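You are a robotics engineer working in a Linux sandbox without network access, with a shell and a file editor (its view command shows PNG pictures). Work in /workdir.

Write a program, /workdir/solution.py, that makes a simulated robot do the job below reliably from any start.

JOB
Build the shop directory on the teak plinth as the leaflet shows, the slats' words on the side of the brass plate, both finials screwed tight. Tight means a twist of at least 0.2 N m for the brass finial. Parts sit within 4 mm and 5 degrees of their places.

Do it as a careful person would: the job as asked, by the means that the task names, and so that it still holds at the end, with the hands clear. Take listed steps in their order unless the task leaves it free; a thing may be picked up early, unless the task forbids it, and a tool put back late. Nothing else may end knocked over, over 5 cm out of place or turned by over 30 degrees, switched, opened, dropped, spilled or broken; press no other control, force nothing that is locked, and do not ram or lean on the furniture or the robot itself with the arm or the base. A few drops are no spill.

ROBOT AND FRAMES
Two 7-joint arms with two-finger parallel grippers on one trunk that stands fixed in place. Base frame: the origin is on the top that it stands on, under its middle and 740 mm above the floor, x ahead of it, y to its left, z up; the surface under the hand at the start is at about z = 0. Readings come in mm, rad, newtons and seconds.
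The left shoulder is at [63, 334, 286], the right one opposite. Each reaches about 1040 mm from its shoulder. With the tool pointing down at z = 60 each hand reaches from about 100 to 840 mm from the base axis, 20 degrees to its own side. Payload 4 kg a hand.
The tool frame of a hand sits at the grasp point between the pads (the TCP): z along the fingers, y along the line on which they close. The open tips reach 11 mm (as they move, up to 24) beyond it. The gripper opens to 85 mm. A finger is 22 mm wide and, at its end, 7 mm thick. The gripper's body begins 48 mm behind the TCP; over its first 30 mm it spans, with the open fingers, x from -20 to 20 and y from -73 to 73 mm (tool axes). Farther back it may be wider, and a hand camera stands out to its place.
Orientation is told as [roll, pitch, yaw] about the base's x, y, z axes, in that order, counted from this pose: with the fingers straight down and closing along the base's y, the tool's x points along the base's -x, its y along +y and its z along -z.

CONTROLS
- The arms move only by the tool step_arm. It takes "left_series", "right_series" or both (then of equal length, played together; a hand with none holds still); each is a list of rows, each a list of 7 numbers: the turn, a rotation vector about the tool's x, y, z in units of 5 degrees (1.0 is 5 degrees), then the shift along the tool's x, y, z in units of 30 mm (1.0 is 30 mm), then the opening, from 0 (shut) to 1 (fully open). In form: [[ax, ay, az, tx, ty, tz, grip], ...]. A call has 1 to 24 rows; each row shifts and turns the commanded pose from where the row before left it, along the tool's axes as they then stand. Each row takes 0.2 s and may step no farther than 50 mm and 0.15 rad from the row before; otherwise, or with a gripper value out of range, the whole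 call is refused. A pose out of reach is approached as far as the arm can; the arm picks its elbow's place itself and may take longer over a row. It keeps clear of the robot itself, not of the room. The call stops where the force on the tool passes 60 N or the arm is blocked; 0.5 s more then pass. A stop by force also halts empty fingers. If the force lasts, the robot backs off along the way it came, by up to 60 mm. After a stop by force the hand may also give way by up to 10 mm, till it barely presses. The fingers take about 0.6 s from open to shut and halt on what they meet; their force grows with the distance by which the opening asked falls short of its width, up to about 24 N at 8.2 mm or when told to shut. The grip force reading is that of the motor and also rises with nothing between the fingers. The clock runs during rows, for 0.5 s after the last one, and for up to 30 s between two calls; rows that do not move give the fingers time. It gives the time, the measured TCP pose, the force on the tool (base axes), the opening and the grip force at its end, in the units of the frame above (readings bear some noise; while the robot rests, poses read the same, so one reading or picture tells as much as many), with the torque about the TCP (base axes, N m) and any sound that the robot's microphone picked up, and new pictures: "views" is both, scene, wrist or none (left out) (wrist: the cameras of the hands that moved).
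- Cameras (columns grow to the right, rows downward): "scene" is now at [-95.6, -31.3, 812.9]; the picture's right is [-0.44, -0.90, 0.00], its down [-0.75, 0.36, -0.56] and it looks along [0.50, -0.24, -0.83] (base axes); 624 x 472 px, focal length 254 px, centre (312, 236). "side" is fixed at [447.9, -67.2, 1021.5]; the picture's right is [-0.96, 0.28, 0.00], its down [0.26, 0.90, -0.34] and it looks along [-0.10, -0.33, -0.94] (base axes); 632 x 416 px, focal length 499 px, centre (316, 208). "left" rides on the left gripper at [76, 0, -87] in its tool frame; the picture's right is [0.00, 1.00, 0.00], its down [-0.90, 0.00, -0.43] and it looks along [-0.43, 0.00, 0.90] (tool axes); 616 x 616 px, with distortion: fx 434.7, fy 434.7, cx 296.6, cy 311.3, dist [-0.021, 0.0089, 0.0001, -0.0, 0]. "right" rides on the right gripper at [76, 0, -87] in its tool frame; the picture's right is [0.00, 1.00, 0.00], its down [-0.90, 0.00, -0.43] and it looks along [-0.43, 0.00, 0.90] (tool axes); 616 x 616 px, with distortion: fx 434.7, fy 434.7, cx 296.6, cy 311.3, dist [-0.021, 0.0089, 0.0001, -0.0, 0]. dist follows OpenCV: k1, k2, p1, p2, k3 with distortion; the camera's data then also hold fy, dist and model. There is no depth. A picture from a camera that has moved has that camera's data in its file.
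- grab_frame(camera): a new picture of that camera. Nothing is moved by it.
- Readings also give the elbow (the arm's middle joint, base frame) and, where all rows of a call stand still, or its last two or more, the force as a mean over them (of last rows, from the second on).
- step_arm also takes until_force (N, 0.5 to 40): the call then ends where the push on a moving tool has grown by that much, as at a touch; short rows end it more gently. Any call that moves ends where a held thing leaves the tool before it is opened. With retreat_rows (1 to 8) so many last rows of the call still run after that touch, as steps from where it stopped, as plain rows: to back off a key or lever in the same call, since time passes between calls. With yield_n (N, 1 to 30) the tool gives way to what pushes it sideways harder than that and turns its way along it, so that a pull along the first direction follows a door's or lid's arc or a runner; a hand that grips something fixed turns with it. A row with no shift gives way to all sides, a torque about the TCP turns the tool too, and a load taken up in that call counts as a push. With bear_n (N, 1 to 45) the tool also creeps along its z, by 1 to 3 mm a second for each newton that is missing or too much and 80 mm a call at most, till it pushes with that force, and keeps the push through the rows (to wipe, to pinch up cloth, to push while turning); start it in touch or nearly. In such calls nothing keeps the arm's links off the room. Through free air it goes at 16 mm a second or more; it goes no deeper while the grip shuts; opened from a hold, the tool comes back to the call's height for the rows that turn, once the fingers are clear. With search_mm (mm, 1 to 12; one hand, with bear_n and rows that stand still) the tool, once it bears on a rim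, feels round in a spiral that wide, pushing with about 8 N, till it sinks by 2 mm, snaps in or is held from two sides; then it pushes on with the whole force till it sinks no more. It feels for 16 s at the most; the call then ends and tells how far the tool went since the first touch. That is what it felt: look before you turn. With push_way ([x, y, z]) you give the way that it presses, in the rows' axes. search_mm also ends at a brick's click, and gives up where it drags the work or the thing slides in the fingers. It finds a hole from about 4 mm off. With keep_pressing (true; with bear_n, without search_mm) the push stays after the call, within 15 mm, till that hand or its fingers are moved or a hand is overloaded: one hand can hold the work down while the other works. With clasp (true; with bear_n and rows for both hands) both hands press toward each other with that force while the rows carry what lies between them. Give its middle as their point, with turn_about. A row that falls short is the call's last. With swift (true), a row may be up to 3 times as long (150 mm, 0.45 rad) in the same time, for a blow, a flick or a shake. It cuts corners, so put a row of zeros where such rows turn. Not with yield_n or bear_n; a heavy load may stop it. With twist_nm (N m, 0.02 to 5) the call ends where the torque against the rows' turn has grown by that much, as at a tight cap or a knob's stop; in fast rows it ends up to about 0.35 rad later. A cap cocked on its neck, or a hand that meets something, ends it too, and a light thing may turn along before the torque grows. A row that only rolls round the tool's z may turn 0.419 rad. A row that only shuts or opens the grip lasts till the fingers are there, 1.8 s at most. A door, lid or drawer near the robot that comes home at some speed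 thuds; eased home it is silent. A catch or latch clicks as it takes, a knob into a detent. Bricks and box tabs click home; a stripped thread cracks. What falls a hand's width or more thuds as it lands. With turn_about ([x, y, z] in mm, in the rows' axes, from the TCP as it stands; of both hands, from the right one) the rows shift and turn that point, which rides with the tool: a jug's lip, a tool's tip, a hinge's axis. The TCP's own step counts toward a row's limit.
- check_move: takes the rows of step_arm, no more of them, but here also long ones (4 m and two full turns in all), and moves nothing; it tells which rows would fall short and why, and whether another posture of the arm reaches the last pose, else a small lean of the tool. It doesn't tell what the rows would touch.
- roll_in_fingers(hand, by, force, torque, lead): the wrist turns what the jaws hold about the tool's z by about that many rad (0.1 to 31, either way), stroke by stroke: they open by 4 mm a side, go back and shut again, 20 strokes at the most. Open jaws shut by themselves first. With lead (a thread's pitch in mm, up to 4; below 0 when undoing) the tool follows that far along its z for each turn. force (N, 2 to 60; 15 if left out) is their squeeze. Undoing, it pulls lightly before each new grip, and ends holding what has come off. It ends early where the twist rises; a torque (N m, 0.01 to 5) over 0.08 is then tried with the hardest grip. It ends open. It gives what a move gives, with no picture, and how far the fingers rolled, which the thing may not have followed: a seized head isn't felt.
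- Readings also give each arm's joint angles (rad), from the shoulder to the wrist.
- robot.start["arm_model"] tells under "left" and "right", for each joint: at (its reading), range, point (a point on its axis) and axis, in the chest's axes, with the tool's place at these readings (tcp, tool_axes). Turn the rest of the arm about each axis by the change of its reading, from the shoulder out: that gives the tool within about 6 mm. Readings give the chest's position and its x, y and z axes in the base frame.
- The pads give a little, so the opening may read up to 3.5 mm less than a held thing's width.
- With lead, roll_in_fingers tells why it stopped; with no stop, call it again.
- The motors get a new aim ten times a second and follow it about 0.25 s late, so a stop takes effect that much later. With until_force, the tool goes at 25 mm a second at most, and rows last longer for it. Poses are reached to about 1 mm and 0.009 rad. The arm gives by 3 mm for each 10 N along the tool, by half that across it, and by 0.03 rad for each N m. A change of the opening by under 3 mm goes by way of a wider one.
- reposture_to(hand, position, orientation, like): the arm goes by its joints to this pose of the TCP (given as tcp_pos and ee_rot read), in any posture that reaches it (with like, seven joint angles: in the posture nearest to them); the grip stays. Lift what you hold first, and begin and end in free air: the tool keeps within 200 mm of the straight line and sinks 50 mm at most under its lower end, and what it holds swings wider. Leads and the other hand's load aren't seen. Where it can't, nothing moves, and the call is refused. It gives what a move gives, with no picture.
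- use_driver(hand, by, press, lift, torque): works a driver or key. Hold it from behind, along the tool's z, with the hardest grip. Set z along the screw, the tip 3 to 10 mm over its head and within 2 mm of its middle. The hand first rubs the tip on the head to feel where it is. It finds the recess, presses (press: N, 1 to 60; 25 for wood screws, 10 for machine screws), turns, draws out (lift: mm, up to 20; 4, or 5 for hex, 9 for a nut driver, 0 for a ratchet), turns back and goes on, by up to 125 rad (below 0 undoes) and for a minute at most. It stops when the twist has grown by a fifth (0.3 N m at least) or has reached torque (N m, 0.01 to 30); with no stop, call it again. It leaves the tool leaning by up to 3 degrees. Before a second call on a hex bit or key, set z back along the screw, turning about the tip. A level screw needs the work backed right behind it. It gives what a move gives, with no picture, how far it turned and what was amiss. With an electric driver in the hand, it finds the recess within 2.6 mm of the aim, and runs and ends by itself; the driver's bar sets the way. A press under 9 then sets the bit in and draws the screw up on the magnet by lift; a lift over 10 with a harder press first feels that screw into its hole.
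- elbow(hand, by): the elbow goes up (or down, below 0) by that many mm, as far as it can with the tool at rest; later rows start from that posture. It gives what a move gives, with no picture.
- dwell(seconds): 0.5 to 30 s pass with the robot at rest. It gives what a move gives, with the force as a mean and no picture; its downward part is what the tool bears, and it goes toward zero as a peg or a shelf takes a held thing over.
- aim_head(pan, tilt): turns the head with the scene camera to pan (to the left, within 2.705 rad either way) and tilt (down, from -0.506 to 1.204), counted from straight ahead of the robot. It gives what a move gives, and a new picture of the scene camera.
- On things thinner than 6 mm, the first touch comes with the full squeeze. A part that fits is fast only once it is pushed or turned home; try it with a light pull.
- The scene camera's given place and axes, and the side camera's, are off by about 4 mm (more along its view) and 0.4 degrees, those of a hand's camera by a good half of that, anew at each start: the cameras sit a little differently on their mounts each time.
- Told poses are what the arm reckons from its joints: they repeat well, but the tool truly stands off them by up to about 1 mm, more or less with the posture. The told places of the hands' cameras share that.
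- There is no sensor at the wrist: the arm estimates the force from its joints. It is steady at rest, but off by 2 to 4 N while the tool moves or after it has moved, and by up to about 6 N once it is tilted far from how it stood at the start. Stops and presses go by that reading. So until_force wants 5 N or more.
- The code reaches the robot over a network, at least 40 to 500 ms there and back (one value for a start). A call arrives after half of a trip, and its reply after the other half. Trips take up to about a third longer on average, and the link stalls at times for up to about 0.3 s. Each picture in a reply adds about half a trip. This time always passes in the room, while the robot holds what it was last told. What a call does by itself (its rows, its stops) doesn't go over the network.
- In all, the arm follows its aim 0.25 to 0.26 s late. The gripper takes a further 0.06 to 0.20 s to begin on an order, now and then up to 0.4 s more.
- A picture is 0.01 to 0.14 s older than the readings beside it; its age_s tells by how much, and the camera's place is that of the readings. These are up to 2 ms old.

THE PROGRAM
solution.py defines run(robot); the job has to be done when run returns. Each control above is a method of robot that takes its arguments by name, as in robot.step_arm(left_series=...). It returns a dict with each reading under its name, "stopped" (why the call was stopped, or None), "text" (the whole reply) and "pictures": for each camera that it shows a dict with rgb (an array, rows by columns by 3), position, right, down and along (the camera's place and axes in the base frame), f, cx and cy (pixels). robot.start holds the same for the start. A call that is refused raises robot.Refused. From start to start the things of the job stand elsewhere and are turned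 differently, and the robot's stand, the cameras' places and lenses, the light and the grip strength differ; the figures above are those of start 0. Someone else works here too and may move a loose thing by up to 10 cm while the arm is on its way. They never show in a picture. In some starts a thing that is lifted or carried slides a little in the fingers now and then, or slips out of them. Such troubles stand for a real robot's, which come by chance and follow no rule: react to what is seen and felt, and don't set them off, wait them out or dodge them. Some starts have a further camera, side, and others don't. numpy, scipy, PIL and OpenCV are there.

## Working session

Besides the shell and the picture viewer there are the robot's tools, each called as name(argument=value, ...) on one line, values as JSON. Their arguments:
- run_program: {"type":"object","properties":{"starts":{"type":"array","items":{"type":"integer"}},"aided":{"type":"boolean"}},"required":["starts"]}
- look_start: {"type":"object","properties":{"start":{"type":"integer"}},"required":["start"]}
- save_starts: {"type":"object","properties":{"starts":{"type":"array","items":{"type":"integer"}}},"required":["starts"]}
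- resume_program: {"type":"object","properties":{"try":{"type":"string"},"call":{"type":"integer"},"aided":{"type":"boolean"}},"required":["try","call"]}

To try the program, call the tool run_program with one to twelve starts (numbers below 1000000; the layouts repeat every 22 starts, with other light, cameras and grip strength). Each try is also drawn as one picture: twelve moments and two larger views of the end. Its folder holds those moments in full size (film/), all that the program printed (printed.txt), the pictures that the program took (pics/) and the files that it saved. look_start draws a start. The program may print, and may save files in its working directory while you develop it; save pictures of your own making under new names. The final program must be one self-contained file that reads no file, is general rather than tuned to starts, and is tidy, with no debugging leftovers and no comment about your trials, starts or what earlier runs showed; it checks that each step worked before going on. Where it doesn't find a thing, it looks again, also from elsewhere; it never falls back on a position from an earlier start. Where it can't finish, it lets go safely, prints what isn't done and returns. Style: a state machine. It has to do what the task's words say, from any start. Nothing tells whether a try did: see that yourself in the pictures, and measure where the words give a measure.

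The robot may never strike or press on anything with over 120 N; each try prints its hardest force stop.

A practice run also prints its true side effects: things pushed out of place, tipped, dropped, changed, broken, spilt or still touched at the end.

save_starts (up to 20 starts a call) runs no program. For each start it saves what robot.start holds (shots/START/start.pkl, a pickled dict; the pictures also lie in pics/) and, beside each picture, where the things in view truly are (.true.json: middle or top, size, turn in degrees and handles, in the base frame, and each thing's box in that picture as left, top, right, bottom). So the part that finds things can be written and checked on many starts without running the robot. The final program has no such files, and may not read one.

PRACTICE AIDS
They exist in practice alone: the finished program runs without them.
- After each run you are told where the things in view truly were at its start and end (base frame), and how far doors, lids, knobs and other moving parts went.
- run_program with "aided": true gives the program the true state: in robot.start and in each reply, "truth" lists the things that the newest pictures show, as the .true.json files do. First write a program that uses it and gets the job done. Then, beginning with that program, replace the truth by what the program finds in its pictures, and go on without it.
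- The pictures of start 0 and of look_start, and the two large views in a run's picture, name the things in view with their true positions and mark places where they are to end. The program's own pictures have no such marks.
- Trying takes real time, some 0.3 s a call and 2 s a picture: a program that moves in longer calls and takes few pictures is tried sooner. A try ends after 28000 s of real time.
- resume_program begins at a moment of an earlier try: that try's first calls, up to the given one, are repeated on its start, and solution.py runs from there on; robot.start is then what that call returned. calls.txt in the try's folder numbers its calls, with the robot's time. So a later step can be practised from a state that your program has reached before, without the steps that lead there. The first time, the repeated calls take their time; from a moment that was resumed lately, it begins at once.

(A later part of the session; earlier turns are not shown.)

View /workdir/tmp/a.png

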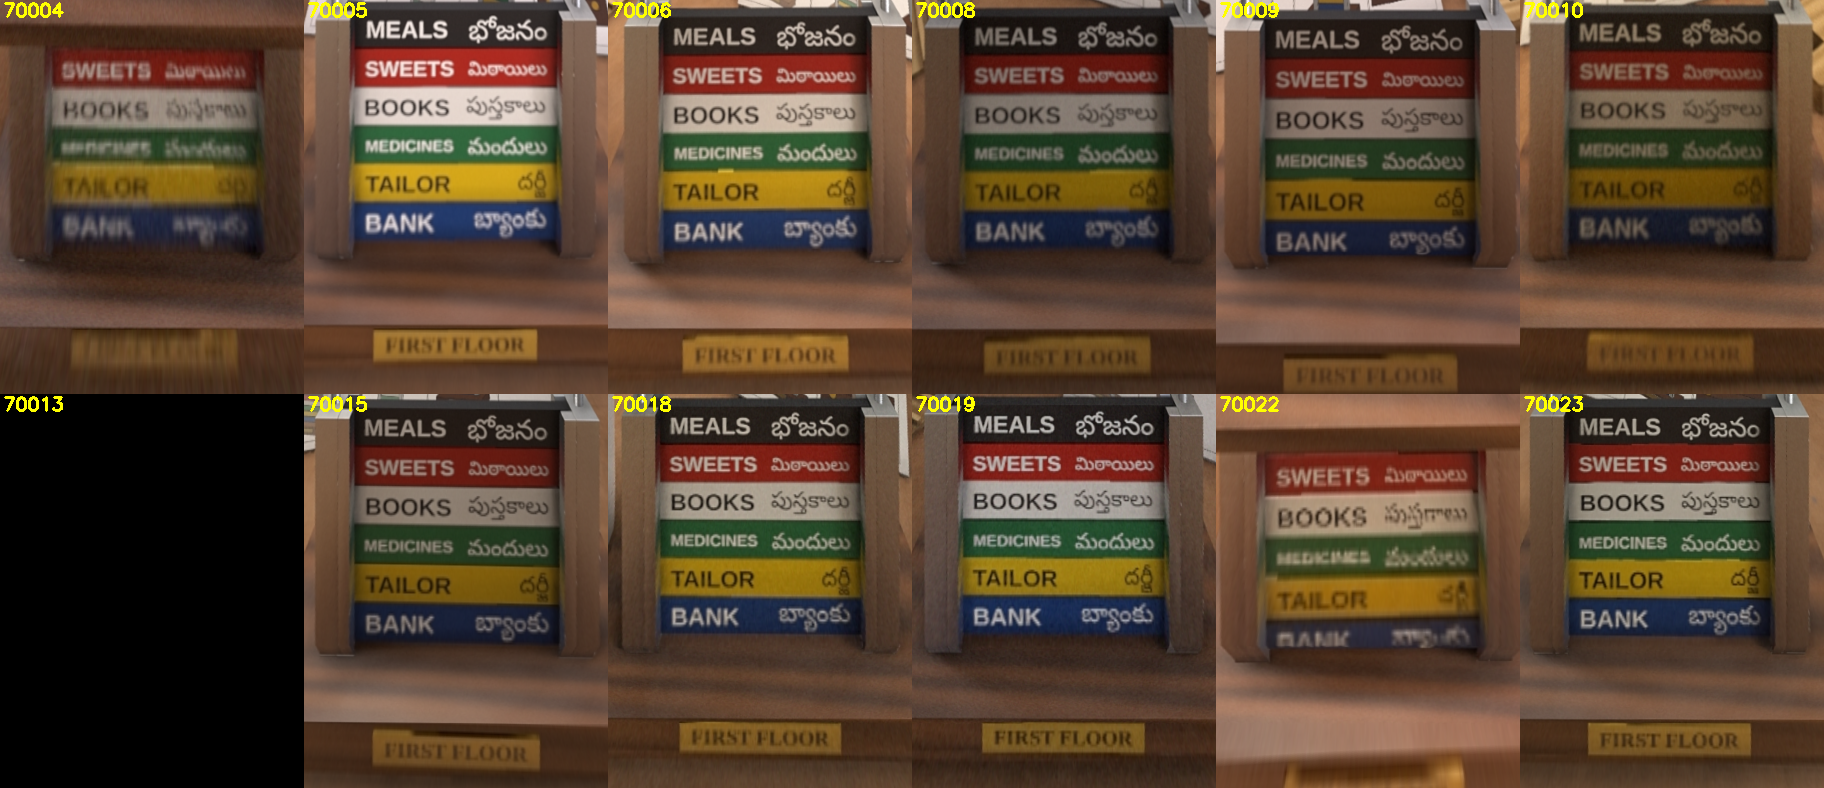

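```bash
cd /workdir; cmp solution.py old/clean_032.py && echo same; wc -l src/*.py; ls
```

```text
same
   153 src/a_geom.py
   230 src/b_view.py
    81 src/c_hand.py
   122 src/d_find.py
   493 src/e_parts.py
   131 src/f_room.py
   336 src/g_arm.py
   468 src/h_work.py
   332 src/i_job.py
  2346 total
__pycache__
base.py
build.sh
calib_fit.py
cases.py
dbg.py
dev.py
e1.py
e2.py
e3.py
e4.py
e5.py
ed.py
ex.py
ex_hop.py
ex_lib.py
ex_railfin.py
ex_roll.py
ex_slats.py
ex_tangle.py
ex_tight.py
exlib.py
explore1.py
leafchk.py
lg.sh
log.txt
mkres.py
mont.py
old
pics
quiet.py
resume.py
runs
shots
solution.py
src
start0
summ.py
t1.py
t10.py
t11.py
t12.py
t13.py
t14.py
t15.py
t16.py
t17.py
t18.py
t19.py
t2.py
t20.py
t21.py
t22.py
t23.py
t24.py
t25.py
t26.py
t27.py
t28.py
t29.py
t3.py
t30.py
t31.py
t32.py
t33.py
t34.py
t35.py
t36.py
t37.py
t38.py
t39.py
t4.py
t40.py
t41.py
t42.py
t43.py
t44.py
t45.py
t46.py
t47.py
t48.py
t49.py
t5.py
t50.py
t51.py
t52.py
t53.py
t54.py
t55.py
t56.py
t57.py
t58.py
t59.py
t6.py
t60.py
t61.py
t62.py
t63.py
t64.py
t65.py
t66.py
t67.py
t68.py
t69.py
t7.py
t70.py
t71.py
t8.py
t9.py
tmp
viz.py
```

```bash
cd /workdir; cat src/i_job.py
```

```text
# ---------------------------------------------------------------- the job

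MOST_TROUBLES, MOST_ROUNDS, MOST_STROKES = 8, 16, 25
FINIAL_TORQUE, LEAST_TORQUE, THREAD_LEAD, MOST_SLIDE = 0.3, 0.25, 1.0, 18.0


class State(enum.Enum):
    TAKE_STOCK, FIND_PLINTH, CHOOSE, LOCATE, PLAN, REGRASP, FIT, SCREW, RECOVER, LEAVE, DONE = range(11)


class Job(Workplace):
    """The state machine: each state's method does one step and returns the next state."""

    def __init__(self, robot):
        super().__init__(robot)
        self.part = self.plan = None
        self.stock_taken = False
        self.troubles = self.rounds = 0

    def run(self):
        state = State.TAKE_STOCK
        while state is not State.DONE:
            try:
                state = getattr(self, "on_" + state.name.lower())()
            except (Trouble, self.robot.Refused) as trouble:
                print(f"Trouble: {trouble}.")
                self.troubles += 1
                state = State.RECOVER if self.troubles <= MOST_TROUBLES else State.LEAVE

    def on_take_stock(self):
        self.take_stock(but=self.part)
        self.stock_taken = True
        return State.FIND_PLINTH

    def on_find_plinth(self):
        views = self.locate(self.plinth)
        if not any(part.fitted for part in self.parts):
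            front, back = (self.plate_share(views, side) for side in (-1, 1))
            if abs(front - back) < 0.15:
                raise Trouble("the brass plate does not show")
            if back > front:
                self.plinth.pose = self.plinth.pose @ Pose(R=HALF_TURN)
        self.move_fitted_parts()
        return State.CHOOSE

    def on_choose(self):
        part = next((part for part in self.parts if not part.fitted), None)
        if part is not self.part:
            self.part, self.troubles, self.rounds = part, 0, 0
            if isinstance(part, Slat) and part.pose:
                part.adopt(part.pose, self.plinth.pose)
            if part is self.posts[0] and all(post.pose for post in self.posts):
                part.pose, self.posts[1].pose = sorted((post.pose for post in self.posts),
                                                       key=lambda pose: norm(pose.p - self.right.shoulder))
        return State.LOCATE if part else State.LEAVE

    def on_locate(self):
        self.rounds += 1
        if self.rounds > MOST_ROUNDS:
            return State.LEAVE
        part, home = self.part, self.plinth.pose @ self.part.home
        by_home = part.pose and 15 < norm(part.pose.p - home.p) and norm((part.pose.p - home.p)[:2]) < 40
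        expected = part.pose
        views = self.locate(part, home if by_home else None)
        if expected and self.store_of(part) and not part.handled and norm(part.pose.p - expected.p) > 25:
            return State.TAKE_STOCK
        if part.sits(self.plinth.pose.inverse() @ part.pose):
            part.fitted, part.pose = True, Pose(home.p, part.pose.R)
            print(f"The {part.name} is in place.")
            return State.CHOOSE
        if isinstance(part, Slat):
            part.read &= bool(expected and norm(part.pose.p - expected.p) < 15 and part.pose.angle_to(expected) < 0.3)
            part.read_words(views)
        return State.SCREW if isinstance(part, Finial) and norm(part.pose.p - home.p) < 13 else State.PLAN

    def on_plan(self):
        part = self.part
        self.plan = self.plan_fitting(part)
        if self.plan and isinstance(part, Slat) and not part.read:
            return State.PLAN if self.read_words(part) else State.REGRASP
        return State.FIT if self.plan else State.REGRASP

    def on_regrasp(self):
        part = self.part
        if not (self.relay(part, [UP]) or isinstance(part, Slat) and self.hand_over(part)
                or self.relay(part, part.halfway_ups) or self.relay(part, [part.pose.top])
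                or not isinstance(part, Finial) and self.nudge(part)):
            raise Trouble(f"no hand can get at the {part.name}")
        return State.LOCATE

    def on_fit(self):
        part, (grasp, home) = self.part, self.plan
        self.pick(self.right, part, grasp)
        fit = {Post: self.fit_post, Slat: self.fit_slat, Rail: self.fit_rail, Finial: self.fit_finial}[type(part)]
        return fit(part, home)

    def on_screw(self):
        """Each stroke starts with the wrist wound back, so that the elbow need not swing.

        After repeated troubles it asks for a little less torque, which a weak grip can still give.
        """
        arm, finial = self.right, self.part
        place = at_height(finial.pose.p, (self.plinth.pose @ finial.home).p[2] + 16.5)
        tool, stopped = tool_down(place, heading(place - arm.shoulder) + finial.best_roll), None
        if not arm.load:
            self.make_way_for(arm)
            arm.set_opening(WORK_OPENING)
            self.travel(arm, tool.backed(APPROACH))
            arm.move(tool, stride=8, until_force=14)
        arm.load, torque = None, FINIAL_TORQUE if self.troubles < 3 else LEAST_TORQUE
        for _ in range(MOST_STROKES):
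            stopped = arm.roll_screw(max(0.5, arm.roll(arm.pose) + finial.best_roll), torque, THREAD_LEAD)
            if stopped:
                break
            if arm.opening > WORK_OPENING:
                arm.set_opening(WORK_OPENING)
            arm.roll_to(tool)
            arm.straighten(clear=False)
        arm.set_opening(WORK_OPENING)
        arm.move(arm.aim.backed(APPROACH))
        finial.pose, finial.tight = self.plinth.pose @ finial.home, "torque asked for" in (stopped or "")
        if not finial.tight:
            raise Trouble(f"the {finial.name} did not screw on ({stopped})")
        return State.LOCATE

    def on_recover(self):
        """After every second trouble with a part the whole table is looked over again."""
        for arm in self.arms:
            self.free_hand(arm)
        return State.FIND_PLINTH if self.stock_taken and self.troubles % 2 else State.TAKE_STOCK

    def on_leave(self):
        for step, arm in itertools.product((self.free_hand, self.park), self.arms):
            try:
                step(arm)
            except (Trouble, self.robot.Refused) as trouble:
                print(f"Trouble while leaving: {trouble}.")
        missing = [part.name for part in self.parts if not part.fitted]
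        print(f"Not done: {', '.join(missing)}." if missing else "The directory is built.")
        return State.DONE

    # Steps shared by the states

    def plate_share(self, views, side):
        """How much a long side of the plinth looks like the one with the plate; looked at anew if no view shows it."""
        plinth, normal = self.plinth, side * self.plinth.pose.R[:, 1]

        def suits(sight):
            return sight @ normal > PLINTH_SIZE[1] / 2 + 35

        views = [view for view in views if suits(view.camera.p - plinth.pose.p)] or list(
            filter(None, [self.look_at(plinth, plinth.pose.p, heading(normal), 0.6, 300, suits)]))
        return plinth.plate_share(views, side) if views else 0.0

    def move_fitted_parts(self):
        for part in self.parts:
            if part.fitted:
                part.pose = self.plinth.pose @ part.home

    def free_hand(self, arm):
        """Draws a hand back from whatever it was doing, and puts down what it holds."""
        if arm.load:
            arm.move(arm.aim.shifted(UP * 10), stride=10)
            self.set_aside(arm)
        else:
            arm.set_opening(max(arm.opening + 6, 20))
            if self.room.relief().gap(arm.pose @ hand_points(85), 17.5) < 20:
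                arm.move(arm.aim.backed(40), stride=12)

    def read_words(self, slat):
        """Looks at a slat's faces until one shows its words. Returns whether one did."""
        for _ in range(2):
            front = -slat.pose.R[:, 1]
            view = self.look_at(slat, slat.pose.p, heading(front), 0.9, 220, lambda sight: slat.legible(sight, front))
            if view:
                slat.pose = slat.polish([view], slat.pose)
                slat.read_words([view])
            if slat.read or not view:
                break
        return slat.read

    def measure_load(self, views):
        """Corrects how the right hand is believed to hold its load, and leaves the load out of the views."""
        arm = self.right
        held, share = arm.load.in_hand([view.from_tool() for view in views], arm.held)
        if share < 0.4:
            raise Trouble(f"the {arm.load.name} does not sit in the fingers as it should")
        arm.held = held
        for view in views:
            view.hide(view.tool @ held @ corners(arm.load.size + 2))
        return share

    def measure_socket(self, views, post):
        """The plinth's pose, shifted so that a post's socket is where the right hand's camera shows it."""
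        pose, share = fit_edges(views, PLINTH_EDGES, self.plinth.pose, (2, 2, 0, 0, 0, 0.01))
        if share < 0.3:
            raise Trouble("the plinth is no longer where it was")
        self.plinth.pose = pose
        return fit_edges(views, SOCKET_EDGES[self.posts.index(post)], pose, (0.5, 0.5, 0, 0, 0, 0), (3, 2, 2))[0]

    def measure_frame(self, view, part, edges):
        """The plinth's pose, shifted so that a fitted part is where the right hand's camera shows it."""
        expected = self.plinth.pose @ part.home
        seen, share = fit_edges([view], edges, expected, (2, 2, 0.3, 0, 0, 0.003), (8, 5, 3, 2, 2))
        if share < 0.45:
            raise Trouble(f"the {part.name} is no longer where it was")
        return self.plinth.pose.shifted(seen.p - expected.p)

    def peck(self, touch, underside, misses, depth):
        """Tries the load around the pose where it would just touch, until it sinks in. Returns whether it did."""
        arm = self.right
        for miss in misses:
            arm.steer(touch.shifted(miss + UP * 4), arm.held @ (-UP * underside))
            arm.push(arm.aim.shifted(-UP * (depth + 9)), force=8, stride=1.5)
            if arm.pose.p[2] < touch.p[2] - depth:
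                return True
            arm.rise_to(touch.p[2] + 4)
        return False

    def let_go_at_home(self, part, home, clear):
        self.right.let_go()
        part.pose = self.plinth.pose @ home
        self.right.rise_to(clear, stride=15)
        return State.LOCATE

    def check_lift(self, post):
        """Notes how far a post has slid in the fingers as it was lifted, and sets it back if that is far."""
        arm = self.right
        before, arm.held = arm.held, post.slid(arm.look().from_tool(), arm.held)
        slide = norm(arm.held.p - before.p)
        if slide > MOST_SLIDE and arm.push(arm.aim.shifted(UP * (slide - LIFT - 3)), force=8, stride=2) < 7:
            arm.let_go()
            arm.move(arm.aim.backed(APPROACH), stride=12)
            raise Trouble(f"the {post.name} slid in the fingers")

    def fit_post(self, post, home):
        arm = self.right
        self.check_lift(post)
        self.travel(arm, arm.carrying(self.plinth.pose @ home).shifted(UP * (SOCKET_DEPTH + 50)))
        arm.held = post.slid(arm.look().from_tool(), arm.held)
        for rings in (1, 2, 2):
            hover = arm.carrying(self.plinth.pose @ home).shifted(UP * (SOCKET_DEPTH + 30))
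            to_camera, views = unit(at_height(hover.R[:, 0], 0)), []
            for shift in (-10, -3, 4):
                arm.move(hover.shifted(shift * to_camera), stride=8)
                views.append(arm.look())
            self.measure_load(views)
            seat = arm.carrying(self.measure_socket(views, post) @ home).shifted(0.3 * to_camera)
            if (self.peck(seat.shifted(UP * SOCKET_DEPTH), POST_SIZE[2] / 2, hexagons(1.3, rings), 4)
                    and arm.push(Pose(at_height(arm.aim.p, seat.p[2] - 5), arm.aim.R), force=12) < 11):
                return self.let_go_at_home(post, home, seat.p[2] + 78)
            arm.rise_to(hover.p[2])
        raise Trouble(f"the {post.name} does not go into its socket")

    def fit_slat(self, slat, home):
        """Puts the end away from the camera in first and eases that post aside, which makes room for the other."""
        arm = self.right
        side = np.sign(arm.held.inverse().p[0])
        mouth = Pose((0, 0, FRAME_TOP + SLAT_SIZE[2] / 2))
        self.travel(arm, arm.carrying(self.plinth.pose @ mouth.shifted(UP * 32)))
        view = arm.look()
        self.measure_load([view])
        if arm.carrying(self.plinth.pose @ home).lean > 0.2:
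            raise Trouble(f"the {slat.name} has swung in the fingers")
        frame = self.measure_frame(view, self.posts[int(side > 0)], POST_TOP_EDGES)

        def tool(x, z, pitch=0.0):
            first_end = vec(-side * SLAT_SIZE[0] / 2, 0, FRAME_TOP)
            pose = mouth.turned([0, -side * pitch, 0], first_end).shifted(vec(side * x, 0, z))
            return arm.carrying(frame @ pose)

        arm.move(tool(2.5, 26, 0.07), tool(2.5, 4, 0.07), stride=8)
        arm.move(tool(2.5, -5, 0.07), tool(-1.8, -5, 0.07), tool(-1.8, -5), tool(0, -8), stride=2)
        seat = arm.carrying(frame @ home)
        if arm.push(tool(0, -20), force=10) > 3 or arm.push(
                Pose(at_height(seat.p, max(seat.p[2] - 1, LOWEST_TOOL)), seat.R), force=12, stride=5) > 9:
            arm.rise_to(270)
            raise Trouble(f"the {slat.name} does not go into the grooves")
        return self.let_go_at_home(slat, home, 270)

    def fit_rail(self, rail, home):
        arm = self.right
        for miss in ((0, 0, 0), (0, 0, 0), (0, 0, 0.01), (0, 0, -0.01), (1.2, 0, 0), (-1.2, 0, 0)):
            above = arm.carrying(self.plinth.pose @ home).shifted(UP * (STUD_LENGTH + 20))
            near = self.posts[int((self.plinth.pose.inverse() @ above).R[0, 0] > 0)]
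            self.travel(arm, above.shifted(40 * above.R[:, 1]))
            view = arm.look()
            self.measure_load([view])
            frame = self.measure_frame(view, near, POST_TOP_EDGES)
            seat = arm.carrying(frame.turned(UP * miss[2], frame @ near.home.p).shifted(miss[0] * frame.R[:, 0]) @ home)
            tips = seat.shifted(UP * (STUD_LENGTH + 3))
            arm.move(tips.shifted(UP * 10), tips, stride=10)
            if arm.push(tips.shifted(-UP * 10), force=8, stride=2) < 2:
                if arm.push(seat.shifted(-UP * 3), force=10) < 6:
                    return self.let_go_at_home(rail, home, 290)
            arm.rise_to(above.p[2])
        raise Trouble("the top rail does not go over the studs")

    def fit_finial(self, finial, home):
        """Sets it on its stud, over which it sinks a little before the thread takes.

        A touch on the rail beside the stud tells how far it hangs out of the fingers.
        """
        arm, stud = self.right, Stud()
        expected = self.plinth.pose @ Pose(home.p + UP * (stud.size[2] - FINIAL_SIZE[2]) / 2)
        inward = unit(at_height(self.plinth.pose.p - expected.p, 0))
        for _ in range(2):
            seat = arm.carrying(self.plinth.pose @ home)
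            self.travel(arm, seat.shifted(UP * 35 - 25 * seat.R[:, 0]))
            seen = stud.find([arm.look()], expected)
            if seen is None:
                raise Trouble(f"the stud for the {finial.name} is no longer where it was")
            arm.move(seat.shifted(UP * 35 + 35 * inward), seat.shifted(UP * 15 + 35 * inward), stride=12)
            arm.push(seat.shifted(-UP * 8 + 35 * inward), force=8, stride=1.5)
            hang = arm.pose.p[2] - seat.p[2]
            arm.rise_to(arm.pose.p[2] + 18)
            if not -4 < hang < 12:
                raise Trouble(f"the {finial.name} does not sit in the fingers as it should")
            arm.held = arm.held.shifted(UP * hang)
            tip = arm.carrying(self.plinth.pose @ home).shifted(seen.p - expected.p + UP * stud.size[2])
            tip = tip.shifted(-0.9 * tip.R[:, 0])
            arm.move(tip.shifted(UP * 9))
            if self.peck(tip, FINIAL_SIZE[2] / 2, hexagons(1.8, 2), 2):
                return State.SCREW
            arm.rise_to(tip.p[2] + 25)
        raise Trouble(f"the {finial.name} does not go onto its stud")


def run(robot):
    Job(robot).run()
```

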